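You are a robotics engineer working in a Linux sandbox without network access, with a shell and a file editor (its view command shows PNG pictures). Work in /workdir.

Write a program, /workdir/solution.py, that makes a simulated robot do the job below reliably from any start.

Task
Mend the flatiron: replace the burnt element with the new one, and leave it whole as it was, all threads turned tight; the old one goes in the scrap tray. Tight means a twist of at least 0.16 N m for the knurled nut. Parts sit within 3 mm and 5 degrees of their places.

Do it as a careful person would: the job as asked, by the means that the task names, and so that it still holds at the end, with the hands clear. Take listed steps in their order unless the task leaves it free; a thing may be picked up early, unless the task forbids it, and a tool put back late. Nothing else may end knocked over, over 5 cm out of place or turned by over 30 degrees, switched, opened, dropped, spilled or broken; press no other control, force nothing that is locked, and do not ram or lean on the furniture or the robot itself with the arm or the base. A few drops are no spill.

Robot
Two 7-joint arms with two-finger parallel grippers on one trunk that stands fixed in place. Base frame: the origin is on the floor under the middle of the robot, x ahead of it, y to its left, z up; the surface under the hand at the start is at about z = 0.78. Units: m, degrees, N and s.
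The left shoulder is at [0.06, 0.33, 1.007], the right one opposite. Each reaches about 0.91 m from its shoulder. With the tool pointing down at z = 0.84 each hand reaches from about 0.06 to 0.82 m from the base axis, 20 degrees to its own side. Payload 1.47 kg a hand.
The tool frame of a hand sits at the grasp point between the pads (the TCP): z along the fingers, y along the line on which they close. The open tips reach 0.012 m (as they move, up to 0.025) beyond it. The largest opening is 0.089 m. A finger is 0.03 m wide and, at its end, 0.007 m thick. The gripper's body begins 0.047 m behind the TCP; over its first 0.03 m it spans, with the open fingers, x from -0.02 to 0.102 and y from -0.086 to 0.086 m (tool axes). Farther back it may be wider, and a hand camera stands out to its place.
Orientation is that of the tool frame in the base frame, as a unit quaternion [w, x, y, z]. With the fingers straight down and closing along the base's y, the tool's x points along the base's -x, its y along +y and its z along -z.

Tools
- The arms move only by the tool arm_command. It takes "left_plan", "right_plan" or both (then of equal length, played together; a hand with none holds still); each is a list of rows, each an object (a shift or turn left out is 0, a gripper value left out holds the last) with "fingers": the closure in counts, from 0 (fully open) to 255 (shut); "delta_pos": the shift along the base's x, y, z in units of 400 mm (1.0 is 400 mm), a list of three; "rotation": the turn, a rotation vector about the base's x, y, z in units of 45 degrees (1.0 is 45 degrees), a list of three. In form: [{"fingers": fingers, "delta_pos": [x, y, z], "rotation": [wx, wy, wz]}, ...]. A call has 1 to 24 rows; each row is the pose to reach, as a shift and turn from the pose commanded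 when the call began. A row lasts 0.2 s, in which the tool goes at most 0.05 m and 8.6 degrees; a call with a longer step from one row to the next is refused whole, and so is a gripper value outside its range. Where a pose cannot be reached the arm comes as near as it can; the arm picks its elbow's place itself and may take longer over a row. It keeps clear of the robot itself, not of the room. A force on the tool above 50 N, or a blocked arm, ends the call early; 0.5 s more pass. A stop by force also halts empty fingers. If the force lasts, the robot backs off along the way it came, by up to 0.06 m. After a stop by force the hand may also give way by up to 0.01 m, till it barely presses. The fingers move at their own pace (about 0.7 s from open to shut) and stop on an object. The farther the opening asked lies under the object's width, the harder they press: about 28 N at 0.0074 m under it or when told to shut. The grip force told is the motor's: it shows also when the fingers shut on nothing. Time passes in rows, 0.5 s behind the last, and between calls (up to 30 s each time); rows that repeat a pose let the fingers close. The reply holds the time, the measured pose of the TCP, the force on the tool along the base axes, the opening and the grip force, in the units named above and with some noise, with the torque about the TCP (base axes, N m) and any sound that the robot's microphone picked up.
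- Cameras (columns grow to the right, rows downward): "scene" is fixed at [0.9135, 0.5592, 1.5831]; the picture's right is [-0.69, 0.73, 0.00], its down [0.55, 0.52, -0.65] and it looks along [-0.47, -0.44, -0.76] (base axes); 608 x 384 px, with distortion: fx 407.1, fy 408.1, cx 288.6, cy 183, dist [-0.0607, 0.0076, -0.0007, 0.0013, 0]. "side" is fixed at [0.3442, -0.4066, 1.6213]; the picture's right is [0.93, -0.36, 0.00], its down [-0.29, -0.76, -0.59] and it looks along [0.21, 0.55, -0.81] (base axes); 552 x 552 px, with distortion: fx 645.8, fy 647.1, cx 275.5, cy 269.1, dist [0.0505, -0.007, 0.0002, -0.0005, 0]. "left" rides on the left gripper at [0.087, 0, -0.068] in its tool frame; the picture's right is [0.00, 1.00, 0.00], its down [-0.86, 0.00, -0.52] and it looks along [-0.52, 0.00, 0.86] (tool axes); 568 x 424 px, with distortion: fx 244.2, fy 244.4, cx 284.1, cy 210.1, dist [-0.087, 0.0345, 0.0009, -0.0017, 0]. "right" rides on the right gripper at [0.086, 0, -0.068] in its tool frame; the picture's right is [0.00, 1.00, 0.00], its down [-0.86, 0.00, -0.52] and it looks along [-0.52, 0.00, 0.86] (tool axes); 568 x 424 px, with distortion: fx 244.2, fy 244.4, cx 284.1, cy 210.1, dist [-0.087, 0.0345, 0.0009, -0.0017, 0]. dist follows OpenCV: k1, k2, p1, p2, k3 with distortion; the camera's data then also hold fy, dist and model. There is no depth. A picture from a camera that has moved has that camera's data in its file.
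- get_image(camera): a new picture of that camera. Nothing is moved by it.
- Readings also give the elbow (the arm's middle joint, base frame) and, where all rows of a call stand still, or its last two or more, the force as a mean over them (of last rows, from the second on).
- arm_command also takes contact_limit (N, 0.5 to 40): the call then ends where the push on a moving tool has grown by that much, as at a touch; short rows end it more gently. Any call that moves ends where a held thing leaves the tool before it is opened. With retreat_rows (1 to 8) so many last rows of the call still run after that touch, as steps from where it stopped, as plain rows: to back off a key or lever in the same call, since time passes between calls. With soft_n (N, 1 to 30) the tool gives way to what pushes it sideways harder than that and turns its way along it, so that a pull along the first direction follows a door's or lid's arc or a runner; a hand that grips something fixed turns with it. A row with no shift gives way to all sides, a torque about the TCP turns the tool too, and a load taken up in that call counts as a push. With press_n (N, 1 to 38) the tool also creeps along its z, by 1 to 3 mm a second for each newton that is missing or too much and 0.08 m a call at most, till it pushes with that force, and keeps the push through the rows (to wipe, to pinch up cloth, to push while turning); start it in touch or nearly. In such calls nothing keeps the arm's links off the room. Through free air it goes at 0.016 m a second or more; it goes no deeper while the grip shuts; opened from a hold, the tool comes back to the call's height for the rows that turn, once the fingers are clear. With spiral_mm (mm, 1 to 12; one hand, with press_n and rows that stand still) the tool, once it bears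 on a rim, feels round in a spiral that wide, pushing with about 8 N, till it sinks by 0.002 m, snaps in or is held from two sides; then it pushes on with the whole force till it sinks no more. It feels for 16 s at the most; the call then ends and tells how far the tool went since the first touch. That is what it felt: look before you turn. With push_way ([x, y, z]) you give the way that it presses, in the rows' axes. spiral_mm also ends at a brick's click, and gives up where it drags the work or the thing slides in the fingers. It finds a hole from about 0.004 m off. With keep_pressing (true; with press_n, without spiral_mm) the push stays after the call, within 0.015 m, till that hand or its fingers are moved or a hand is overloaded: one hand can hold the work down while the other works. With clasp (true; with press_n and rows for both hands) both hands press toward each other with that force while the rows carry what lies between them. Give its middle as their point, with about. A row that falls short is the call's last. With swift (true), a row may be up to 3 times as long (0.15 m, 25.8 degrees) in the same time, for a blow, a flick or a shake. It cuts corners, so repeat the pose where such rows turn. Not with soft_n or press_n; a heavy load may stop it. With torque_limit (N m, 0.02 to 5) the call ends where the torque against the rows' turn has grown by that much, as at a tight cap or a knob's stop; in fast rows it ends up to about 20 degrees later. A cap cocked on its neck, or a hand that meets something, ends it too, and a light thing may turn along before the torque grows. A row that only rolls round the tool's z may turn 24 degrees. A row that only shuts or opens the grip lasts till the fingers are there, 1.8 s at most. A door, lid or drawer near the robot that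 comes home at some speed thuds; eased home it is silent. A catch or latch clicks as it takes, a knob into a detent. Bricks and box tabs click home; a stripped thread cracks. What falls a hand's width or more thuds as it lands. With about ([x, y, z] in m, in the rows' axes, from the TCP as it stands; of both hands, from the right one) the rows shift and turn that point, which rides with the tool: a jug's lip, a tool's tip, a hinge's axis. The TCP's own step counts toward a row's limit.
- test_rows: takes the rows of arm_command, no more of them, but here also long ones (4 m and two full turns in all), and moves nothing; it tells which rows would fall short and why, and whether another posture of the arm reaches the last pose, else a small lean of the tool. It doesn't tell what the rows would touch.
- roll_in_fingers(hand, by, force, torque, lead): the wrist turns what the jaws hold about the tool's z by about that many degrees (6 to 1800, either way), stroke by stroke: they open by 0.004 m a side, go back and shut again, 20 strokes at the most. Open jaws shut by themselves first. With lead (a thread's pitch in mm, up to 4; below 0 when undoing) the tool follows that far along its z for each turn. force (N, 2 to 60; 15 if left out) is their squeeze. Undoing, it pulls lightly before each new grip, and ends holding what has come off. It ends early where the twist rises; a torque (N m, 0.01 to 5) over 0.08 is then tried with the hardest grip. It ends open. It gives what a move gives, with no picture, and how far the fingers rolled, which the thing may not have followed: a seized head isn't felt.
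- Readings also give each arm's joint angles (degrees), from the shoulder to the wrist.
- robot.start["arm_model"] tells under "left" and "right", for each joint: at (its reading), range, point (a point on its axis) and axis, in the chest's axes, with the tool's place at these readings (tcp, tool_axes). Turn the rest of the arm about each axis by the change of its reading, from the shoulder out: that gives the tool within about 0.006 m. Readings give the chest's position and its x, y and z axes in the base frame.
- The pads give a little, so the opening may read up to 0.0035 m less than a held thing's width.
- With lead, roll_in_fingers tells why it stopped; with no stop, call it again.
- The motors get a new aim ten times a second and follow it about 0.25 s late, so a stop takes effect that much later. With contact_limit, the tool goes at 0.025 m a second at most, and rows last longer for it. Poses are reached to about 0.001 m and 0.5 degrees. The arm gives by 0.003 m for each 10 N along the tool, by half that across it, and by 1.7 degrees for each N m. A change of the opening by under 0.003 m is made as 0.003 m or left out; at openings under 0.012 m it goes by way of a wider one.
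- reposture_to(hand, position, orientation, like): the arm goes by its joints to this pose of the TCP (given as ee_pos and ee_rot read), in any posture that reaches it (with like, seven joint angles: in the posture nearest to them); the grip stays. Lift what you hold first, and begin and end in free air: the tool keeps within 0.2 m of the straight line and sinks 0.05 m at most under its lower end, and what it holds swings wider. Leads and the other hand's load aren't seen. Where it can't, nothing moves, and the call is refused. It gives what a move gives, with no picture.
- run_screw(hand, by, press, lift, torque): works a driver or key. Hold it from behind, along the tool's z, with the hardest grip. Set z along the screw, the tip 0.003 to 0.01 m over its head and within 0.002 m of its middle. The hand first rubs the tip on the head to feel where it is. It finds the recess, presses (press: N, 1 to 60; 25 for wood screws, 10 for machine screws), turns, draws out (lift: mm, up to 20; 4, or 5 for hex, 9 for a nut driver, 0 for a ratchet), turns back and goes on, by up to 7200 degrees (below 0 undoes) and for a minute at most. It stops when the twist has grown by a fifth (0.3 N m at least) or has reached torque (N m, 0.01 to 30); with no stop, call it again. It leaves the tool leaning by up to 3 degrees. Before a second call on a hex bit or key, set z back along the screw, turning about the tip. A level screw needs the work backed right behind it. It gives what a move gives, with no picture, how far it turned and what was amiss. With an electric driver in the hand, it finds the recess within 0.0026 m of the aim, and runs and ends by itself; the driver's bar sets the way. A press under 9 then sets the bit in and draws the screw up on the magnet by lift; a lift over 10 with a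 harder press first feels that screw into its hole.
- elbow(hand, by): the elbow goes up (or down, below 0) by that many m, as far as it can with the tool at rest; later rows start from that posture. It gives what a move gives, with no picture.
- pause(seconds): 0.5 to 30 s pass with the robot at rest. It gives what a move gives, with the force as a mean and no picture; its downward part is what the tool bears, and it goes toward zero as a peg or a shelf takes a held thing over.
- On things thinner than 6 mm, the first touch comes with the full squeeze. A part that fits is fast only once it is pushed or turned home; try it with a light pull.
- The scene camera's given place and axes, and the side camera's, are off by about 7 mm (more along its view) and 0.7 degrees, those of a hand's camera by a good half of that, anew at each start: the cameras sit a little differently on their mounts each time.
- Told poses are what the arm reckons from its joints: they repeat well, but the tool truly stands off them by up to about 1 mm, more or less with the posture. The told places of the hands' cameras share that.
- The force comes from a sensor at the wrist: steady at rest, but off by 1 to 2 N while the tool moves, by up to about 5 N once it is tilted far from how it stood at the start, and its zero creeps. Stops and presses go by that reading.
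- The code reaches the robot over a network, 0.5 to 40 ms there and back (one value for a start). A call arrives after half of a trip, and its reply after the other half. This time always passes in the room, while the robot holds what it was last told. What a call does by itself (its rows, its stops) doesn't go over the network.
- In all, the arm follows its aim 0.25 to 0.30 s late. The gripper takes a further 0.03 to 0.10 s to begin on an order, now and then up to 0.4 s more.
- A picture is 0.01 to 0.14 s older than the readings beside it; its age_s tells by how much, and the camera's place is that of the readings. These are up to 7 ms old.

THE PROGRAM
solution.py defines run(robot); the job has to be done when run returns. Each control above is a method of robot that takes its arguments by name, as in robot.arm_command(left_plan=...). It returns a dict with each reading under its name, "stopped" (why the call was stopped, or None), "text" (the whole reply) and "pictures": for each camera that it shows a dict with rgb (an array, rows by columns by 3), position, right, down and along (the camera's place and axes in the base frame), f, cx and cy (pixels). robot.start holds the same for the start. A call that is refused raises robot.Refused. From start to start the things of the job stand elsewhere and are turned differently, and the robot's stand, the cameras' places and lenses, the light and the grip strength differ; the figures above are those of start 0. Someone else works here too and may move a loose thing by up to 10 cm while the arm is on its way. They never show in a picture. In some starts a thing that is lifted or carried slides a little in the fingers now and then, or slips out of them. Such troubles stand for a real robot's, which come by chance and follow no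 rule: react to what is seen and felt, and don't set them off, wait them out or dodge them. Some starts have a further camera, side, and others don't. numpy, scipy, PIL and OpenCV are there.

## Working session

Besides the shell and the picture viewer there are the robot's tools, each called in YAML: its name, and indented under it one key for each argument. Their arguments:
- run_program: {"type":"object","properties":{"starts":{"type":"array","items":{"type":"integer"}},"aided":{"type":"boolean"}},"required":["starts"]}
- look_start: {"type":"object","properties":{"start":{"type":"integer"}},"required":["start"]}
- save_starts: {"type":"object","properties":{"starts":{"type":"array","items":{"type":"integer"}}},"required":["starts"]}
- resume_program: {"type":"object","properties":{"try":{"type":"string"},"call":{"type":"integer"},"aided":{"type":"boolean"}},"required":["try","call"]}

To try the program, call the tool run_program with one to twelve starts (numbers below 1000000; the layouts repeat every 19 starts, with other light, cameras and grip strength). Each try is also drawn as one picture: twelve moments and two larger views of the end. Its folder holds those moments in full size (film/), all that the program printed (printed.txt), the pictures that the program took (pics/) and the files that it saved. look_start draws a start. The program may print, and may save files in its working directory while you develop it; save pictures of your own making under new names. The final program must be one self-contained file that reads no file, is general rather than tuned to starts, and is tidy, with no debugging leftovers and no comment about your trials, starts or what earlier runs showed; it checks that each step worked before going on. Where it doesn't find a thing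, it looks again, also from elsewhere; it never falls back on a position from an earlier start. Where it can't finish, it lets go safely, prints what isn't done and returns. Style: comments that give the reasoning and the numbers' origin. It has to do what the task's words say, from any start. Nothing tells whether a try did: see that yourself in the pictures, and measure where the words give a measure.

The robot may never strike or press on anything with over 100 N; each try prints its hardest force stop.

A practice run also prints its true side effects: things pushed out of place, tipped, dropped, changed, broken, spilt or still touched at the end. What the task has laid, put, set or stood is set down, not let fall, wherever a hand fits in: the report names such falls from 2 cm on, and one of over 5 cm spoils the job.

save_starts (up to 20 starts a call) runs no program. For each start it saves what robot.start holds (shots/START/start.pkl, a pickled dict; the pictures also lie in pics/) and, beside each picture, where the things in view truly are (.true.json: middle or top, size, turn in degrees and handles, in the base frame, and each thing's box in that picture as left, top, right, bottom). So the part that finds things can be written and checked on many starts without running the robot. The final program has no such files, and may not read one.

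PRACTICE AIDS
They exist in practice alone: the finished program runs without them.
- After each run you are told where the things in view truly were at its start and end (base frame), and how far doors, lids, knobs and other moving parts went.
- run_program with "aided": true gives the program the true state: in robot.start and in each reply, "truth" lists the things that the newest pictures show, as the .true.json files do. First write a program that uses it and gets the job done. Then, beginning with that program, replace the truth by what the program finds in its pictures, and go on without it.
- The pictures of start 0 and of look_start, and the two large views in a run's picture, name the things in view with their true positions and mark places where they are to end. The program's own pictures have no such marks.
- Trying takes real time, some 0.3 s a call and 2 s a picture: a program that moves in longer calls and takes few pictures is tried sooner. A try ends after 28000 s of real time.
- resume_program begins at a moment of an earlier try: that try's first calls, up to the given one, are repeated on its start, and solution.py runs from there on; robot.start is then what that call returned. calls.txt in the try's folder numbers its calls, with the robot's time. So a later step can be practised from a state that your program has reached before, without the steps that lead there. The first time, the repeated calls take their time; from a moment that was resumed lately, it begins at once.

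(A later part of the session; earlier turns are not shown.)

```bash
cd /workdir; cat src/a_geom.py src/b_shape.py src/c_parts.py
```

```text
"""Mend the flatiron: strip it down, swap the element and build it up again.

The left hand does the work and its camera does the measuring. Every part has a small
edge model, which is fitted to the pictures before each grip, and again in the hand
before the part goes over the studs. Lengths are in m and angles in degrees; a pose is
a 4 x 4 matrix.
"""
from contextlib import suppress
from functools import partial
from itertools import cycle

import cv2
import numpy as np
from scipy.spatial import ConvexHull, HalfspaceIntersection
from scipy.spatial.transform import Rotation

MM = 0.001
X, Y, Z = np.eye(3)
STILL = np.zeros(3)


# ---------------------------------------------------------------- poses

def shift(*offset):
    T = np.eye(4)
    T[:3, 3] = np.ravel(offset)
    return T


def turn(rotvec):
    T = np.eye(4)
    T[:3, :3] = cv2.Rodrigues(np.radians(np.asarray(rotvec, float)))[0]
    return T


def flat(x, y, z, yaw):
    return shift(x, y, z) @ turn(yaw * Z)


def turn_of(T):
    return shift(-T[:3, 3]) @ T


def inv(T):
    return np.linalg.inv(T)


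def carry(T, points):
    return np.asarray(points) @ T[:3, :3].T + T[:3, 3]


def norm(v):
    return np.linalg.norm(v, axis=-1)


def unit(v):
    return v / np.maximum(norm(v), 1e-12)[..., None]


def wrap(angle):
    return (angle + 180) % 360 - 180


def yaw_of(T):
    return np.degrees(np.arctan2(T[1, 0] - T[0, 1], T[0, 0] + T[1, 1]))


def tilt_of(T):
    return np.degrees(np.arccos(np.clip(T[2, 2], -1, 1)))


def step_between(A, B):
    """The shift and the turn (base axes, about A's origin) that take pose A to pose B."""
    spin = Rotation.from_matrix(B[:3, :3] @ A[:3, :3].T).as_rotvec(degrees=True)
    return B[:3, 3] - A[:3, 3], spin


def at_height(T, z):
    return shift(0, 0, z - T[2, 3]) @ T


def stepped(T, offset, spin=STILL):
    """T shifted and turned along the base's axes, about its own origin."""
    return shift(T[:3, 3] + offset) @ turn(spin) @ shift(-T[:3, 3]) @ T


# ---------------------------------------------------------------- edge models

EDGE, DARK, BRIGHT, LINE = range(4)  # any step; darker or brighter inside; a thin dark line


def box(x0, x1, y0, y1):
    return np.array([[x0, y0], [x1, y0], [x1, y1], [x0, y1]], float)


def disc(x, y, radius, corners=24):
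    a = np.linspace(0, 2 * np.pi, corners, endpoint=False)
    return np.c_[x + radius * np.cos(a), y + radius * np.sin(a)]


def level(outline, z):
    return np.c_[outline, np.full(len(outline), z)]


def prism(outline, z0, z1, top=None):
    return np.r_[level(outline, z0), level(outline if top is None else top, z1)]


def planes_of(points):
    return np.unique(ConvexHull(points).equations.round(7), axis=0)


def hidden_by(solids, points, eye):
    """Which points have one of these convex solids (lists of planes) between them and the eye."""
    rays = eye - points
    starts = points + 0.4 * MM * unit(rays)
    hidden = np.zeros(len(points), bool)
    for planes in solids:
        outside = starts @ planes[:, :3].T + planes[:, 3]
        slope = rays @ planes[:, :3].T
        t = -outside / np.where(np.abs(slope) < 1e-12, 1e-12, slope)
        enters = np.where(slope < 0, t, 0).max(axis=1, initial=0)
        leaves = np.where(slope >= 0, t, 1).min(axis=1, initial=1)
        hidden |= enters < leaves
    return hidden


class Shape:
    """Convex solids and surface marks, given in mm, kept as points along their edges."""

    def __init__(self, name, spacing=4.0):
        self.name, self.spacing = name, spacing
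        self.solids, self.hulls = [], []
        self.samples = np.zeros((0, 18))
        self.patches = []

    @property
    def corners(self):
        return np.concatenate(self.hulls)

    def _edge(self, a, b, faces, outward, crease, kind, weight):
        length = norm(b - a)
        count = max(1, round(length / self.spacing))
        at = a + np.outer((np.arange(count) + 0.5) / count, b - a)
        rest = np.r_[(b - a) / length, faces[0], faces[1], outward, crease, kind,
                     weight * length / count / self.spacing]
        self.samples = np.r_[self.samples, np.c_[at * MM, np.tile(rest, (count, 1))]]

    def solid(self, points, kind=EDGE, weight=1.0, creases=0.0):
        """Its outline shows as `kind`; edges between two faces in view count by `creases`."""
        hull = ConvexHull(points)
        normals = hull.equations[:, :3]
        for i, neighbours in enumerate(hull.neighbors):
            for j in neighbours[neighbours > i]:
                bend = normals[i] @ normals[j]
                if weight and bend < 0.9999:
                    a, b = points[np.intersect1d(hull.simplices[i], hull.simplices[j])]
                    self._edge(a, b, normals[[i, j]], unit(normals[i] + normals[j]),
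                               creases * (bend < 0.75), kind, weight)
        self.solids.append(planes_of(points * MM))
        self.hulls.append(points[hull.vertices] * MM)
        return self

    def mark(self, path, z, kind=EDGE, weight=1.0, closed=True):
        """A figure on a face that looks up; closed ones run anticlockwise."""
        points = level(path, z)
        for a, b in list(zip(points, np.roll(points, -1, axis=0)))[:None if closed else -1]:
            self._edge(a, b, (Z, Z), np.cross(unit(b - a), Z), -1, kind, weight)
        return self

    def colour(self, tint, points, z):
        self.patches += [(tint, p * MM) for p in level(np.array(points, float), z)]
        return self

    def add(self, other, T):
        """Take in another shape, at the pose T."""
        s = other.samples.copy()
        s[:, :15] = (s[:, :15].reshape(-1, 3) @ T[:3, :3].T).reshape(-1, 15)
        s[:, :3] += T[:3, 3]
        self.samples = np.r_[self.samples, s]
        self.solids += [planes @ inv(T) for planes in other.solids]
        self.hulls += [carry(T, points) for points in other.hulls]
        self.patches += [(tint, carry(T, p)) for tint, p in other.patches]
        return self

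    def facing(self, eye):
        """Points, tangents, outward directions, kinds and weights of the edges seen from eye."""
        s = self.samples
        to_eye = unit(eye - s[:, :3])
        first, second = ((s[:, k:k + 3] * to_eye).sum(axis=1) > 0 for k in (6, 9))
        inner = first & second
        weight = s[:, 17] * np.where(inner, np.abs(s[:, 15]), first | second)
        kind = np.where(inner & (s[:, 15] > 0), EDGE, s[:, 16]).astype(int)
        keep = weight > 0
        keep[keep] = ~hidden_by(self.solids, s[keep, :3], eye)
        return s[keep, :3], s[keep, 3:6], s[keep, 12:15], kind[keep], weight[keep]


# ---------------------------------------------------------------- the parts
# Sizes in mm, as they measure in the hand camera. A part's origin lies midway between its
# two holes, on its underside, with x toward the nose. Colours are shares of the table's white.

STUDS = (-50, 50)


def outline(inset=0.0, heel=-90.0):
    """The sole's outline, drawn in all round and cut off at the heel; the parts above share it."""
    side = np.array([[-90, 44], [-83.8, 49.8], [-60, 53.4], [-30, 53.9], [4.5, 50.5], [34, 43.2],
                     [63.4, 31], [89, 16.4], [108.5, 2]])
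    lines = ConvexHull(np.r_[side, side * [1, -1]]).equations + [0, 0, inset]
    return HalfspaceIntersection(np.r_[lines, [[-1, 0, heel]]], np.zeros(2)).intersections


def make_base():
    shape = Shape("base").solid(prism(outline(), 0, 8), creases=1)
    for x in STUDS:
        shape.solid(prism(disc(x, 0, 2.6, 12), 8, 118), weight=0.4)
    return shape.colour((0.8, 0.8, 0.8), [(-85, 25), (-85, -25), (-40, 50), (-40, -50), (103, 0)], 8)


def make_element(name, colour, burnt):
    rim = outline(6.8)
    side = np.array(sorted(rim[rim[:, 1] > 0].tolist()))
    shape = Shape(name).solid(prism(rim, 0, 2.5))
    shape.solid(prism(box(-80.9, -66.2, -16.8, 16.8), 2.5, 16), creases=1)
    for x in STUDS:
        shape.mark(disc(x, 0, 3.2, 12), 2.5, DARK, 3)
    for y in (-1, 1):
        shape.mark(disc(-74, 9 * y, 3, 8), 16.5, weight=1.5)
        for x in -59.3 + 5.52 * np.arange(25):  # the turns of the wire, a little aslant
            end = np.interp(x, *side.T) - 5.5
            slant = 0.03 * (end - 9)
            if not (burnt and y < 0 and -12 < x < 22):  # where the scorch covers them
                shape.mark([[x + slant, 9 * y], [x - slant, end * y]], 2.5, LINE, 0.25, closed=False)
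    return shape.colour(colour, [(-72, 30), (-72, -30), (-25, 0), (0, 0), (25, 0), (80, 0)], 2.5)


def make_plate():
    shape = Shape("pressure plate").solid(prism(outline(8.8, heel=-62), 0, 6), DARK)
    shape.solid(prism(box(-34.4, 34.4, -6.3, 6.3), 6, 20.3), weight=0.3, creases=1)
    for x in STUDS:
        shape.mark(disc(x, 0, 3.3, 12), 6, weight=2)
    spots = [(x, y) for x in (-50, -15, 20) for y in (-30, 30)] + [(70, 0)]
    return shape.colour((0.35, 0.34, 0.34), spots, 6)


def make_hood():
    shell = np.r_[level(outline(0.3), 0), level(outline(2.6), 23), level(outline(3.9), 26)]
    shape = Shape("hood").solid(shell, weight=0.7).solid(prism(disc(0, 0, 18.9), 26, 40), DARK)
    for x in STUDS:
        shape.mark(disc(x, 0, 3.3, 12), 26, weight=2)
    return shape.colour((0.33, 0.33, 0.34), disc(0, 0, 15, 6), 40)


def make_handle():
    shape = Shape("handle", 3)
    for x in STUDS:
        shape.solid(prism(disc(x, 0, 12.9), 0, 70), creases=1).mark(disc(x, 0, 5, 12), 70, DARK, 2)
    shape.solid(np.r_[prism(box(-45, 45, -11.3, 11.3), 53, 66), prism(box(-45, 45, -8.5, 8.5), 50, 68.7)])
    shape.solid(prism(box(-81, -55, -11.6, 11.6), 15, 37.6))  # the socket, and its two pins
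    for y in (-6, 6):
        shape.solid(prism(disc(y, 26.4, 2, 8), -89.7, -78)[:, [2, 0, 1]])
    red = (0.52, 0.24, 0.24)
    return shape.colour(red, [(-25, 0), (0, 0), (25, 0)], 69).colour(red, [(-73, 0)], 37.6)


def make_nut():
    shape = Shape("nut", 2).solid(prism(disc(0, 0, 12.95), 0, 12), creases=1)
    shape.mark(disc(0, 0, 3.6, 12), 12, weight=1.5)
    return shape.colour((0.62, 0.52, 0.24), disc(0, 0, 8.5, 6), 12)


def make_tray():
    shape = Shape("scrap tray", 8).solid(prism(box(-117.5, 117.5, -67.5, 67.5), 0, 22))
    spots = [(x, y) for x in (-95, -50, 0, 50, 95) for y in (-45, 45)]
    return shape.colour((0.85, 0.27, 0.26), spots, 4)


def make_mat():
    shape = Shape("mat", 8).solid(prism(box(-124.7, 124.7, -74.7, 74.7), 0, 4), DARK)
    spots = [(x, y) for x in (-115, -40, 40, 115) for y in (-66, 66)]
    return shape.colour((0.5, 0.52, 0.55), spots, 4)


BASE, PLATE, HOOD, HANDLE, NUT = make_base(), make_plate(), make_hood(), make_handle(), make_nut()
NEW = make_element("new element", (0.85, 0.84, 0.75), burnt=False)
BURNT = make_element("burnt element", (0.52, 0.39, 0.29), burnt=True)
TRAY, MAT = make_tray(), make_mat()
```

```bash
cd /workdir; cat src/d_vision.py
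```

```text
# ---------------------------------------------------------------- pictures

def finger_solids(opening):
    """The fingers and the gripper's body in the hand's frame, a little oversize."""
    half = opening / 2 / MM
    tip = 13 * np.clip((half - 20) / 24, 0, 1) ** 2 - 26  # the tips draw back as they open
    solids = [prism(box(-22, 22, -75, 75), 46, 90)]
    for side in (np.array([1, 1, 1]), np.array([1, -1, 1])):
        pad = prism(box(-13, 13, half - 0.5, half + 9), tip, tip + 40, box(-15, 15, half - 0.5, half + 17))
        link = prism(box(-19, 19, half - 1, half + 25), tip + 35, 70, box(-22, 22, 0, 75))
        solids += [pad * side, link * side]
    return [points * MM for points in solids]


def told_pose(picture):
    pose = shift(picture["position"])
    pose[:3, :3] = Rotation.from_matrix(np.array([picture[k] for k in ("right", "down", "along")]).T).as_matrix()
    return pose


class Lens:
    """How a camera truly sits on its mount: a pose in the told camera's frame."""

    def __init__(self):
        self.error = np.eye(4)


class View:
    """One picture, with the pose and opening of the hand that took it."""

    def __init__(self, picture, told, lens, hand, opening):
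        self.image = picture["rgb"].astype(np.float32)
        pixels = self.image[::4, ::4].reshape(-1, 3)
        order = np.argsort(pixels.min(axis=1))
        # The table is the largest bright, colourless thing in view; glints lie above it.
        self.white = np.median(pixels[order[len(order) * 75 // 100:len(order) * 92 // 100]], axis=0) + 1
        self.focal = np.array([picture["f"], picture["fy"]])
        self.centre = np.array([picture["cx"], picture["cy"]])
        self.dist = picture["dist"]
        self.told, self.lens, self.hand = told, lens, hand
        self.fingers = [planes_of(points) for points in finger_solids(opening)]
        self.slack = np.eye(4)  # this posture's own error, found along with a fit

    @property
    def pose(self):
        return self.told @ self.lens.error @ self.slack

    def project(self, points):
        p = carry(inv(self.pose), points)
        x, y = (p[..., k] / np.maximum(p[..., 2], 1e-3) for k in (0, 1))
        k1, k2, p1, p2, k3 = self.dist
        r2 = np.minimum(x * x + y * y, 3)  # the lens model folds back beyond the picture
        radial = 1 + r2 * (k1 + r2 * (k2 + r2 * k3))
        u = x * radial + 2 * p1 * x * y + p2 * (r2 + 2 * x * x)
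        v = y * radial + 2 * p2 * x * y + p1 * (r2 + 2 * y * y)
        return np.stack([u, v], -1) * self.focal + self.centre

    def shows(self, points, things=()):
        """Which points lie inside the picture, and neither behind the fingers nor these things."""
        pixels = self.project(points)
        seen = ((pixels > 3) & (pixels < np.array(self.image.shape[1::-1]) - 4)).all(axis=-1)
        for solids, pose in [(self.fingers, self.hand)] + [(t.shape.solids, t.pose) for t in things]:
            back = inv(pose)
            seen[seen] = ~hidden_by(solids, carry(back, points[seen]), carry(back, self.pose[:3, 3]))
        return seen

    def read(self, pixels):
        return cv2.remap(self.image, pixels.astype(np.float32), None, cv2.INTER_LINEAR,
                         borderMode=cv2.BORDER_REPLICATE)

    def from_above(self, xs, ys, z):
        """The picture redrawn on the level z (rows along x), and a weight that says how well
        each cell is seen: 0 behind the fingers, else the pixels that fall on it."""
        coarse = np.meshgrid(*[v.reshape(-1, 2).mean(1) for v in (xs, ys)], [z], indexing="ij")
        cells = np.stack(coarse, -1)[:, :, 0]
        rays = cells - self.pose[:3, 3]
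        seen = self.shows(cells.reshape(-1, 3)).reshape(cells.shape[:2])
        weight = cv2.erode(seen * (-rays[..., 2] / norm(rays) ** 3), np.ones((3, 3)))
        pixels, weight = (cv2.resize(a.astype(np.float32), None, fx=2, fy=2)
                          for a in (self.project(cells), weight))
        return self.read(pixels), weight


class Thing:
    """A shape at a pose. `doubt` is how far a fit may move it: mm along, then degrees about
    its own axes (one standard deviation)."""

    def __init__(self, shape, pose, doubt=(0, 0, 0, 0, 0, 0)):
        self.shape, self.pose, self.doubt = shape, pose, doubt
        self.score = self.seen = 0.0

    def off(self, pose):
        """How far the most displaced corner stands from where it would at this pose."""
        return norm(carry(self.pose - pose, self.shape.corners)).max()

    def extent(self, pose):
        """Its middle as seen from above, and its lowest and highest point, at this pose."""
        corners = carry(pose, self.shape.corners)
        low, high = corners.min(axis=0), corners.max(axis=0)
        return (low + high)[:2] / 2, low[2], high[2]

    def hides(self, points, eye):
        back = inv(self.pose)
        return hidden_by(self.shape.solids, carry(back, points), carry(back, eye))

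    def edges(self, view, others=()):
        points, along, outward, kind, weight = self.shape.facing(carry(inv(self.pose), view.pose[:3, 3]))
        points, R = carry(self.pose, points), self.pose[:3, :3]
        keep = view.shows(points, [other for other in others if other is not self])
        return points[keep], along[keep] @ R.T, outward[keep] @ R.T, kind[keep], weight[keep]

    def tone(self, views, others=()):
        """How well its colours agree with the pictures, from 0 to 1."""
        colours, points = zip(*self.shape.patches)
        points, agreed = carry(self.pose, points), []
        for view in views:
            pixels = view.read(view.project(points)[None])[0] / view.white
            agreed += [likeness(pixels[k], colours[k]) for k in np.flatnonzero(view.shows(points, [self, *others]))]
        return float(np.mean(agreed)) if agreed else 0.5


def half_clear(brightness):
    """The step in grey levels that counts as half an edge: 12 % of the light, plus the grain."""
    return 0.12 * brightness + 5


def match_edges(view, points, along, outward, kind, reach):
    """For each model point, the nearest clear edge across it, within about `reach` (m).

    Returns its offset and the search width in pixels, its clearness (0 to 1), and the
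    offset's change per m that the point moves."""
    pixels = view.project(points)
    slopes = np.stack([view.project(points + 1e-5 * axis) - pixels for axis in (X, Y, Z)], -1) / 1e-5
    tangent = unit(np.einsum("nij,nj->ni", slopes, along))
    normal = tangent[:, ::-1] * [1, -1]
    normal *= np.where(np.einsum("ni,nij,nj->n", normal, slopes, outward) < 0, -1, 1)[:, None]
    gain = np.einsum("ni,nij->nj", normal, slopes)
    width = np.clip(reach * norm(gain), 1.0, 10)
    steps = np.arange(-2 * np.ceil(width.max()) - 2, 2 * np.ceil(width.max()) + 2.1, 0.5)
    across = pixels[:, None] + steps[:, None] * normal[:, None]
    profile = sum(view.read(across + k * tangent[:, None]) for k in (-1, 0, 1)) / 3
    before, here, after = profile[:, :-4], profile[:, 2:-2], profile[:, 4:]
    rise = after - before
    response = np.choose(kind[:, None], [norm(rise) / np.sqrt(3), rise.mean(-1), -rise.mean(-1),
                                         (after + before - 2 * here).mean(-1)])
    left, mid, right = response[:, :-2], response[:, 1:-1], response[:, 2:]
    offset = steps[3:-3] + 0.25 * (left - right) / np.minimum(left - 2 * mid + right, -1e-3)
    contrast = np.maximum(mid, 0) / half_clear(here[:, 1:-1].mean(-1))
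    clear = np.where((mid >= left) & (mid > right), contrast ** 2 / (1 + contrast ** 2), 0)
    best = np.arange(len(points)), (clear * np.exp(-0.5 * (offset / width[:, None]) ** 2)).argmax(1)
    return offset[best], width, clear[best], gain


def fit(things, views, reach=4 * MM, others=(), lens_doubt=(0, 0, 0, 0, 0, 0), rounds=8):
    """Move the things (and, given lens_doubt, the camera on its mount) till the edges agree.

    Gauss-Newton on the offsets across the edges. Each thing gets a score from 0 to 1, the
    share of its edges in view that the pictures bear out, and the count of those in view."""
    arm_doubt = (0.4, 0.4, 0.3, 0.05, 0.05, 0.05) if len(views) > 1 else (0,) * 6
    doubt = np.array([t.doubt for t in things] + [arm_doubt] * len(views) + [lens_doubt], float)
    scale = (doubt * [MM, MM, MM, *np.radians([1, 1, 1])]).ravel()
    moved = np.zeros(len(scale))  # in standard deviations
    for width in np.geomspace(reach, 0.4 * MM, rounds - 2).tolist() + [0.4 * MM] * 2:
        normal, pull = np.eye(len(scale)), -moved
        for i, thing in enumerate(things):
            agreed = thing.seen = 0.0
            for j, view in enumerate(views):
                points, along, outward, kind, weight = thing.edges(view, [*things, *others])
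                if len(points) == 0:
                    continue
                offset, window, clear, gain = match_edges(view, points, along, outward, kind, width)
                rows = np.zeros((len(points), len(scale)))
                for k, frame, sign in ((i, thing.pose, 1), (len(things) + j, view.pose, -1),
                                       (len(doubt) - 1, view.pose, -1)):
                    lever = np.cross(points - frame[:3, 3], gain)
                    rows[:, 6 * k:6 * k + 6] = sign * np.c_[gain @ frame[:3, :3], lever @ frame[:3, :3]]
                rows *= scale
                trust = weight * clear / (1 + (offset / (0.7 * window)) ** 2) ** 2 / window ** 2
                normal += rows.T @ (rows * trust[:, None])
                pull = pull + rows.T @ (offset * trust)
                agreed += (weight * clear * np.exp(-0.5 * offset ** 2)).sum()
                thing.seen += weight.sum()
            thing.score = agreed / max(thing.seen, 1e-9)
        step = np.linalg.solve(normal, pull)
        moved += step
        changes = [shift(s[:3]) @ turn(np.degrees(s[3:])) for s in (step * scale).reshape(-1, 6)]
        for thing, change in zip(things, changes):
            thing.pose = thing.pose @ change
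        for view, change in zip(views, changes[len(things):]):
            view.slack = view.slack @ change
        views[0].lens.error = views[0].lens.error @ changes[-1]
    for view in views:
        view.slack = np.eye(4)
    return things[0]


def tint_of(rgb):
    """Log brightness and two log colour ratios."""
    r, g, b = np.moveaxis(np.log(np.asarray(rgb, np.float32) + 0.03), -1, 0)
    return np.stack([(r + g + b) / 3, r - g, g - b], -1)


def likeness(rgb, colour):
    """How like a colour these pixels are, from 0 to 1. Brightness counts for less than hue,
    since shade and sheen change it."""
    aim = tint_of(colour)
    spread = np.r_[0.45, 0.1 + 0.4 * np.abs(aim[1:])].astype(np.float32)
    return np.exp(-0.5 * (((tint_of(rgb) - aim) / spread) ** 2).sum(-1))


def grain_of(image):
    """Edge strength and direction per cell, as a complex number with the angle doubled."""
    scale = half_clear(cv2.blur(image.mean(-1), (3, 3)))[..., None]
    slope = (cv2.Sobel(image, -1, 0, 1) + 1j * cv2.Sobel(image, -1, 1, 0)) / (4 * scale)
    grain = (slope ** 2).mean(-1)
    return grain / (1 + np.abs(grain))


def search(shape, views, area, z, count=3, yaws=range(0, 360, 6)):
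    """The likeliest places for a shape that stands at height z with its origin inside
    area (x0, x1, y0, y1): its edges and colours are slid over the views, seen from above."""
    cell = 3 * MM
    rim = int(norm(shape.corners[:, :2]).max() / cell) + 2
    size = [int((area[k + 1] - area[k]) / cell) + 1 for k in (0, 2)]
    xs, ys = (area[2 * k] + cell * (np.arange(2 * (size[k] + 2 * rim)) / 2 - rim - 0.25) for k in (0, 1))
    layers = {}

    def layer(height, colour=None):
        key = round(height / (8 * MM))
        if key not in layers:
            layers[key] = [view.from_above(xs, ys, z + height) for view in views]
        if (key, colour) not in layers:
            maps = [w * (likeness(cv2.blur(im, (3, 3)) / view.white, colour) if colour else grain_of(im))
                    for view, (im, w) in zip(views, layers[key])]
            mean = sum(maps) / (sum(w for _, w in layers[key]) + 1e-6)
            layers[key, colour] = [cv2.GaussianBlur(np.float32(part), (0, 0), 1.5)[::2, ::2].copy()
                                   for part in (mean.real, mean.imag)]
        return layers[key, colour]

    def under(image, point):
        i, j = np.round(point[:2] / cell).astype(int) + rim
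        return image[i:i + size[0], j:j + size[1]]

    points, along, _, _, weight = shape.facing(100 * Z)
    chosen = np.searchsorted(np.cumsum(weight), (np.arange(70) + 0.5) / 70 * weight.sum())
    scores = []
    for yaw in yaws:
        T = turn(yaw * Z)
        edges, colours = np.zeros((2, *size), np.float32)
        for point, (ax, ay, _) in zip(carry(T, points[chosen]), carry(T, along[chosen])):
            real, imag = layer(point[2])
            edges += under(real, point) * float(ay * ay - ax * ax)
            edges -= under(imag, point) * float(2 * ax * ay)
        for colour, point in shape.patches:
            colours += under(layer(point[2], colour)[0], carry(T, point))
        scores.append(edges / 70 * (0.1 + colours / len(shape.patches)))
    scores, yaws, found = np.array(scores), np.array(yaws), []
    for _ in range(count):
        k, i, j = np.unravel_index(scores.argmax(), scores.shape)
        found.append(flat(area[0] + i * cell, area[2] + j * cell, z, yaws[k]))
        scores[np.abs(wrap(yaws - yaws[k])) < 15, max(i - 4, 0):i + 5, max(j - 4, 0):j + 5] = -1
    return found


def square(pose, half):
    x, y = pose[:2, 3]
    return x - half, x + half, y - half, y + half


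def best_fit(shape, guesses, doubt, views, others=(), reach=4 * MM, allowed=lambda pose: True):
    """The best of the fits from these guesses, and from around it: like edges side by side
    (the element's wires, a rim and its shadow) can catch a single fit."""
    def attempt(pose):
        thing = fit([Thing(shape, pose, doubt)], views, reach, others)
        thing.score *= allowed(thing.pose)
        return thing

    def merit(thing):
        return thing.score * (0.5 + thing.tone(views, others)) * thing.seen / (thing.seen + 15)

    best = max(map(attempt, guesses), key=merit)
    nudges = [shift(s[:3] * MM) @ turn(s[3:]) for s in np.r_[np.diag(doubt), -np.diag(doubt)]
              if np.abs(s).max() >= 3]
    for _ in range(3):
        rival = max([attempt(best.pose @ nudge) for nudge in nudges], key=merit, default=best)
        if merit(rival) < merit(best) + 0.02:
            break
        best = rival
    return best
```

```bash
cd /workdir; cat src/e_hand.py src/f_table.py
```

```text
# ---------------------------------------------------------------- the arm
# A hand's frame is the tool frame turned over: z up the wrist, x toward the camera. At the
# identity the fingers point down, so a hand that holds a part upright shares its axes.

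TURN_OVER = turn(180 * X)
TIPS = 25 * MM       # how far the nearly shut fingers reach below the TCP
SPARE = 12 * MM      # reach kept in hand, since a stretched arm follows badly
ROLL_END = 160       # the wrist rolls 175 degrees either way


class Trouble(Exception):
    """A step did not work out."""


class Slipped(Trouble):
    """The held part has left the fingers."""


class Hand:
    def __init__(self, robot, side):
        self.robot, self.side, self.lens = robot, side, Lens()
        first_joint = robot.start["arm_model"][side]["point"][0]
        self.shoulder = robot.start["chest position"] + np.array(first_joint) @ robot.start["chest axes"]
        self.empty = -np.inf  # the opening below which the fingers have lost what they held
        self.note(robot.start)
        self.aim = self.pose  # the commanded pose, which rows are reckoned from
        self.camera = inv(self.pose) @ told_pose(robot.start["pictures"][side])

    def note(self, reply):
        """Keep the readings of a reply; tells whether the call ran to its end."""
        w, x, y, z = reply[self.side + "_ee_rot"]
        tool = shift(reply[self.side + "_ee_pos"])
        tool[:3, :3] = Rotation.from_quat([x, y, z, w]).as_matrix()
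        self.pose = tool @ TURN_OVER
        self.elbow = reply[self.side + "_elbow"]
        self.twist = reply[self.side + "_ft_torque"][2]
        self.opening = reply[self.side + "_opening"]
        self.stopped = reply.get("stopped")
        if self.stopped:
            self.aim = self.pose
        if "left the tool" in (self.stopped or "") or self.opening < self.empty:
            raise Slipped("it slipped out of the fingers")
        return not self.stopped

    def look(self):
        self.note(self.robot.pause(seconds=0.5))  # a picture is up to 0.14 s old: let the arm settle
        picture = self.robot.get_image(camera=self.side)["pictures"][self.side]
        # The camera's axes are told more finely than the tool's. Its place has an offset of its
        # own, of up to 1 mm, so the place is taken from the readings that the arm is steered by.
        pose = shift(self.pose[:3, 3]) @ turn_of(told_pose(picture) @ inv(self.camera))
        return View(picture, pose @ self.camera, self.lens, pose, self.opening)

    def bearing(self, point):
        return np.degrees(np.arctan2(point[1] - self.shoulder[1], point[0] - self.shoulder[0]))

    def spare(self, poses):
        """How much farther the arm could stretch. From the arm model: the wrist lies 0.247 up the
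        tool and 0.076 off its axis, and at most 0.649 from the shoulder."""
        up = poses[..., :3, 2]
        span = poses[..., :3, 3] + 0.247 * up - self.shoulder
        along = (span * up).sum(-1)
        return 0.649 - np.hypot(along, norm(span - along[..., None] * up) - 0.076)

    def roll_at(self, poses):
        """The wrist's roll at these poses, with the elbow straight up."""
        offset = poses[..., :2, 3] - self.shoulder[:2]
        yaw = np.arctan2(poses[..., 1, 0], poses[..., 0, 0])
        return wrap(np.degrees(yaw - np.arctan2(offset[..., 1], offset[..., 0])))

    def reaches(self, poses):
        """Whether the arm's length and the wrist's bend allow these poses."""
        outward = (unit(poses[..., :2, 3] - self.shoulder[:2]) * poses[..., :2, 2]).sum(-1)
        return (self.spare(poses) >= SPARE) & (outward < 0.55)

    def strained(self, poses):
        """Near the end of the wrist's roll, the elbow has to swing aside to make up the rest."""
        return np.abs(self.roll_at(poses)) > ROLL_END + 1

    def nearest(self, pose, spare=SPARE):
        """The pose, drawn in toward the shoulder till it is in reach."""
        inward = unit((self.shoulder - pose[:3, 3]) * [1, 1, 0])
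        for _ in range(150):
            if self.spare(pose) >= spare:
                break
            pose = stepped(pose, 2 * MM * inward)
        return pose

    def play(self, rows, **limits):
        """Rows of (shift, turn, finger counts or None), in m and degrees."""
        plan = [{"delta_pos": list(np.divide(offset, 0.4)), "rotation": list(np.divide(spin, 45)),
                 **({} if fingers is None else {"fingers": fingers})} for offset, spin, fingers in rows]
        reply = self.robot.arm_command(**{self.side + "_plan": plan}, **limits)
        self.aim = stepped(self.aim, *rows[-1][:2])
        return self.note(reply)

    def slide(self, target, touch=None, step=0.04):
        """Go straight to a pose; with `touch` (N), slowly, and only till it pushes that hard."""
        limits = {"contact_limit": touch} if touch else {}
        while True:
            offset, spin = step_between(self.aim, target)
            count = int(max(norm(offset) / (min(step, 5 * MM) if touch else step), norm(spin) / 8)) + 1
            rows = [(offset * k / count, spin * k / count, None) for k in range(1, count + 1)]
            if count < 24:
                return self.play(rows + rows[-1:], **limits)
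            if not self.play(rows[:24] if count > 26 else rows[:20], **limits):
                return False

    def steer(self, target):
        """Go straight to a pose, turning the way round that the wrist's range allows. The pace
        is gentle, so that a part that slips is not flung."""
        start = self.aim
        yaws = [self.roll_at(pose) + self.bearing(pose[:3, 3]) for pose in (start, target)]
        legs = int(abs(yaws[1] - yaws[0]) / 150) + 1
        for k in range(1, legs + 1):
            via = stepped(start, (target - start)[:3, 3] * k / legs, (yaws[1] - yaws[0]) * k / legs * Z)
            if not self.slide(via if k < legs else target, step=0.025):
                raise Trouble("the arm was stopped on its way")

    def raise_elbow(self):
        """Bring a wandered elbow up again: the arm's own error changes with its posture."""
        across = np.cross(Z, unit((self.pose[:3, 3] - self.shoulder) * [1, 1, 0]))
        if abs((self.elbow - self.shoulder) @ across) > 0.04:
            with suppress(self.robot.Refused):
                self.note(self.robot.elbow(hand=self.side, by=0.2))

    def rise(self, height, **options):
        return self.slide(stepped(self.aim, height * Z), **options)

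    def settle(self, target, touch):
        """Go to a pose, and take out most of the lag if it is more than the arm's smallest step."""
        self.slide(target, touch)
        lag = (self.pose - target)[:3, 3]
        if norm(lag[:2]) > 0.6 * MM:
            self.aim = stepped(self.aim, 0.7 * lag)
            self.slide(target, touch)

    def sink(self, height, touch, step=5 * MM):
        """Go straight down to a height, or till something bears the tool. A stop lets the arm
        give way, so what merely binds on a stud's flank comes free and the way is taken up again."""
        while True:
            start = self.pose[2, 3]
            if self.slide(at_height(self.aim, height), touch, step) or self.pose[2, 3] > start - 1 * MM:
                return

    def swing(self, target):
        """Go to a pose by the joints, elbow up, which undoes the wandering that many straight
        moves bring. The tool may sag by 50 mm on the way."""
        x, y, z, w = Rotation.from_matrix((target @ TURN_OVER)[:3, :3]).as_quat()
        out = norm((target[:3, 3] - self.shoulder)[:2]) - 0.55
        like = [-self.bearing(target[:3, 3]), 16 + 220 * out, 0, 97 - 300 * out, 0, 68 + 90 * out,
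                np.clip(self.roll_at(target), -170, 170)]
        try:
            reply = self.robot.reposture_to(hand=self.side, position=list(target[:3, 3]),
                                            orientation=[w, x, y, z], like=like)
        except self.robot.Refused:
            return self.steer(target)
        self.aim = target
        if not self.note(reply):
            raise Trouble("the arm was stopped on its way")

    @staticmethod
    def counts(opening):
        """The fingers' order for an opening; 0 is shut, which also presses hardest."""
        return float(np.clip(252.5 - 2820 * opening, 0, 255)) if opening else 255

    def fingers(self, opening):
        self.play([(STILL, STILL, self.counts(opening))] * 2)

    def roll(self, angle, opening, offset=STILL, pace=24, **limits):
        """Set the fingers, then turn about the upright while shifting by `offset`."""
        count = int(np.ceil(abs(angle) / pace))
        return self.play([(offset * k / count, angle * k / count * Z, self.counts(opening))
                          for k in range(count + 1)], **limits)


# ---------------------------------------------------------------- room on the table

TABLE = 0.78
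SOLE = TABLE + 4 * MM                # the iron stands on its mat
STUD_TIP = 118 * MM                  # above the sole's underside, as the seats are
CARRY = SOLE + STUD_TIP + 20 * MM    # parts travel with their undersides this high
WORK_AREA = (0.33, 0.93, -0.42, 0.72)
DEPTH = 0.28  # the strip behind the front edge that the job's things use; clutter stands beyond


def lattice(x0, x1, y0, y1, z):
    xs, ys = (np.linspace(a, b, int((b - a) / 14) + 2) for a, b in ((x0, x1), (y0, y1)))
    return np.stack(np.meshgrid(xs, ys, [z]), -1).reshape(-1, 3) * MM


# The hand's underside, half open: finger tips, knuckles, body, camera; and the wrist, for a lean.
UNDERSIDE = np.r_[lattice(-13, 13, -38, 38, -23), lattice(-22, 22, -60, 60, 8), lattice(-22, 22, -80, 80, 40),
                  lattice(30, 105, -40, 40, 45), lattice(115, 115, -40, 40, 75),
                  np.concatenate([level(disc(0, 0, 46, 12), z) for z in range(77, 260, 35)]) * MM]


class Table:
    """Where the table is bare, as a grid seen from above."""
    CELL = 2.5 * MM

    def __init__(self, views, mat, tray, element):
        self.xs, self.ys = (WORK_AREA[k] + self.CELL * np.arange(
            2 * int((WORK_AREA[k + 1] - WORK_AREA[k]) / self.CELL / 2)) for k in (0, 2))
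        layers = [(image / view.white, weight) for view in views
                  for image, weight in [view.from_above(self.xs, self.ys, TABLE)]]
        # Tall things hide the table from some sides, so one clear sight of it is enough.
        # The median takes out the seams and veins of the top.
        self.bare = np.any([(likeness(cv2.medianBlur(image, 5), (0.95, 0.95, 0.95)) > 0.55) & (weight > 1.5)
                            for image, weight in layers], axis=0)
        greys = np.array([np.where(weight > 0, image.mean(-1), np.nan) for image, weight in layers])
        mat_front = carry(mat.pose, mat.shape.corners)[:, 0].min()
        middle = np.abs(self.ys - mat.pose[1, 3] - 0.1) < 0.3
        self.front = self.rim(greys[:, :, middle], self.xs, self.xs < mat_front + 0.02, 1)
        strip = (self.xs > self.front) & (self.xs < self.front + DEPTH)
        self.left = self.rim(greys[:, strip].transpose(0, 2, 1), self.ys, self.ys > element.pose[1, 3] + 0.03, -1)
        self.back = self.front + DEPTH
        self.bare |= self.heights([mat, tray], 5 * MM) > TABLE  # these are kept track of, wherever they go
        self.bare[self.xs > self.back] = False

    @staticmethod
    def rim(greys, positions, allowed, inward):
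        """The straight line across the first axis where the views agree that the bright top ends."""
        steps = inward * np.log((greys[:, 4:] + 0.05) / (greys[:, :-4] + 0.05))
        seen = np.isfinite(steps)
        strength = np.clip(np.nan_to_num(steps), -0.15, 0.15).sum((0, 2)) / (seen.sum((0, 2)) + 100)
        return positions[2:-2][np.argmax(np.where(allowed[2:-2], cv2.blur(strength, (1, 3)).ravel(), -1))]

    def cells(self, points):
        index = np.round((points[..., :2] - [self.xs[0], self.ys[0]]) / self.CELL).astype(int)
        return np.clip(index, 0, np.array(self.bare.shape) - 1)

    def at(self, grid, points):
        index = self.cells(points)
        return grid[index[..., 0], index[..., 1]]

    def heights(self, things, margin=0.0):
        """The tops of these things on the table, spread sideways by the margin."""
        grid = np.full(self.bare.shape, TABLE)
        hulls = [carry(thing.pose, points) for thing in things for points in thing.shape.hulls]
        for points in sorted(hulls, key=lambda p: p[:, 2].max()):
            outline = cv2.convexHull(self.cells(points)[:, ::-1].astype(np.int32))
            cv2.fillConvexPoly(grid, outline, float(points[:, 2].max()))
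        width = 2 * round(margin / self.CELL) + 1
        return cv2.dilate(grid, cv2.getStructuringElement(cv2.MORPH_ELLIPSE, (width, width)))

    def clears(self, hand_poses, heights):
        """Whether the hand stays above these heights, for each of its poses."""
        points = np.einsum("...ij,nj->...ni", hand_poses[..., :3, :3], UNDERSIDE) + hand_poses[..., None, :3, 3]
        return (points[..., 2] > self.at(heights, points)).all(axis=-1)

    def spots(self, part, hand, things, home, gap, overhang, stretch):
        """Poses on the bare table for a part, handiest first: `gap` from all things, at most
        `overhang` over the edge, with room for the hand, and in reach at carrying height
        (with `stretch`, just above the table)."""
        outside = (self.xs < self.front + 0.01)[:, None] | (self.ys > self.left - 0.01)
        free = (self.bare | outside) & (self.heights(things) <= TABLE)
        room = cv2.distanceTransform(free.astype(np.uint8), cv2.DIST_L2, 3) * self.CELL
        corners = part.shape.corners[:, :2]
        outline = corners[ConvexHull(corners).vertices]
        rim = np.concatenate([np.linspace(a, b, int(norm(b - a) / 0.012) + 1, endpoint=False)
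                              for a, b in zip(outline, np.roll(outline, -1, axis=0))])
        footprint = level(np.r_[rim, rim * 0.5], 0)
        places = np.stack(np.meshgrid(self.xs[::3], self.ys[::3], [TABLE]), -1).reshape(-1, 3)
        places = places[(self.at(room, places) > gap) & (places[:, 0] > self.front + 0.025)
                        & (places[:, 1] < self.left - 0.025)]
        heights, poses, costs = self.heights(things, 8 * MM), [], []
        heights[self.xs > self.back + 0.03] = np.inf
        inset = 0.09 if part.shape in (NUT, HANDLE) else 0.02  # what can roll or topple keeps off the edge
        for yaw in range(0, 360, 10):
            points = places[:, None] + carry(turn(yaw * Z), footprint)
            space = self.at(room, points).min(axis=1)
            over = np.maximum(self.front - points[..., 0].min(1), points[..., 1].max(1) - self.left)
            good = np.flatnonzero((space >= gap) & (over <= overhang))
            T = np.tile(turn(yaw * Z), (len(good), 1, 1))
            T[:, :3, 3] = places[good]
            usable = np.ones(len(T), bool)
            for grip in np.unique([part.grip, part.usual], axis=0):  # to set it down, and to take it again
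                usable &= hand.reaches(shift(0, 0, 0.04 if stretch else CARRY - TABLE) @ T @ grip)
                usable &= ~hand.strained(T @ grip)
                usable[usable] = self.clears(T[usable] @ grip, heights)
            poses.append(T[usable])
            costs.append((norm(places[good] - home[:3, 3]) + 0.0005 * abs(wrap(yaw - yaw_of(home)))
                          - 4 * np.minimum(space[good], 0.02) + 4 * np.maximum(over[good], -inset))[usable])
        return np.concatenate(poses)[np.argsort(np.concatenate(costs))]

    def plan(self, parts, hand, things, home, needed):
        """A spot for each part, such that the hand also keeps room at the `needed` poses."""
        for gap, overhang, stretch in ((14, -10, 0), (10, 0, 0), (8, 15, 0), (8, 15, 1), (6, 30, 1), (3, 40, 1)):
            for skip in (0, 0.15, 0.4, 0.7, 0.95):  # if the first part's spot blocks the rest, vary it
                placed, reserved = [], list(needed)
                for part in parts:
                    steady = part.shape in (HOOD, PLATE)  # these are broad enough to overhang
                    options = self.spots(part, hand, [*things, *placed], home, gap * MM,
                                         (overhang if steady else -8) * MM, stretch)
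                    options = options[0 if placed else int(skip * len(options)):]
                    for pose in options[::len(options) // 150 + 1]:
                        thing = Thing(part.shape, pose)
                        if self.clears(np.array(reserved), self.heights([thing], 8 * MM)).all():
                            placed.append(thing)
                            reserved.append(pose @ part.grip)
                            break
                    else:
                        break
                if len(placed) == len(parts):
                    return [thing.pose for thing in placed]
                if not placed:
                    break
        raise Trouble("there is no room on the table for the parts")
```

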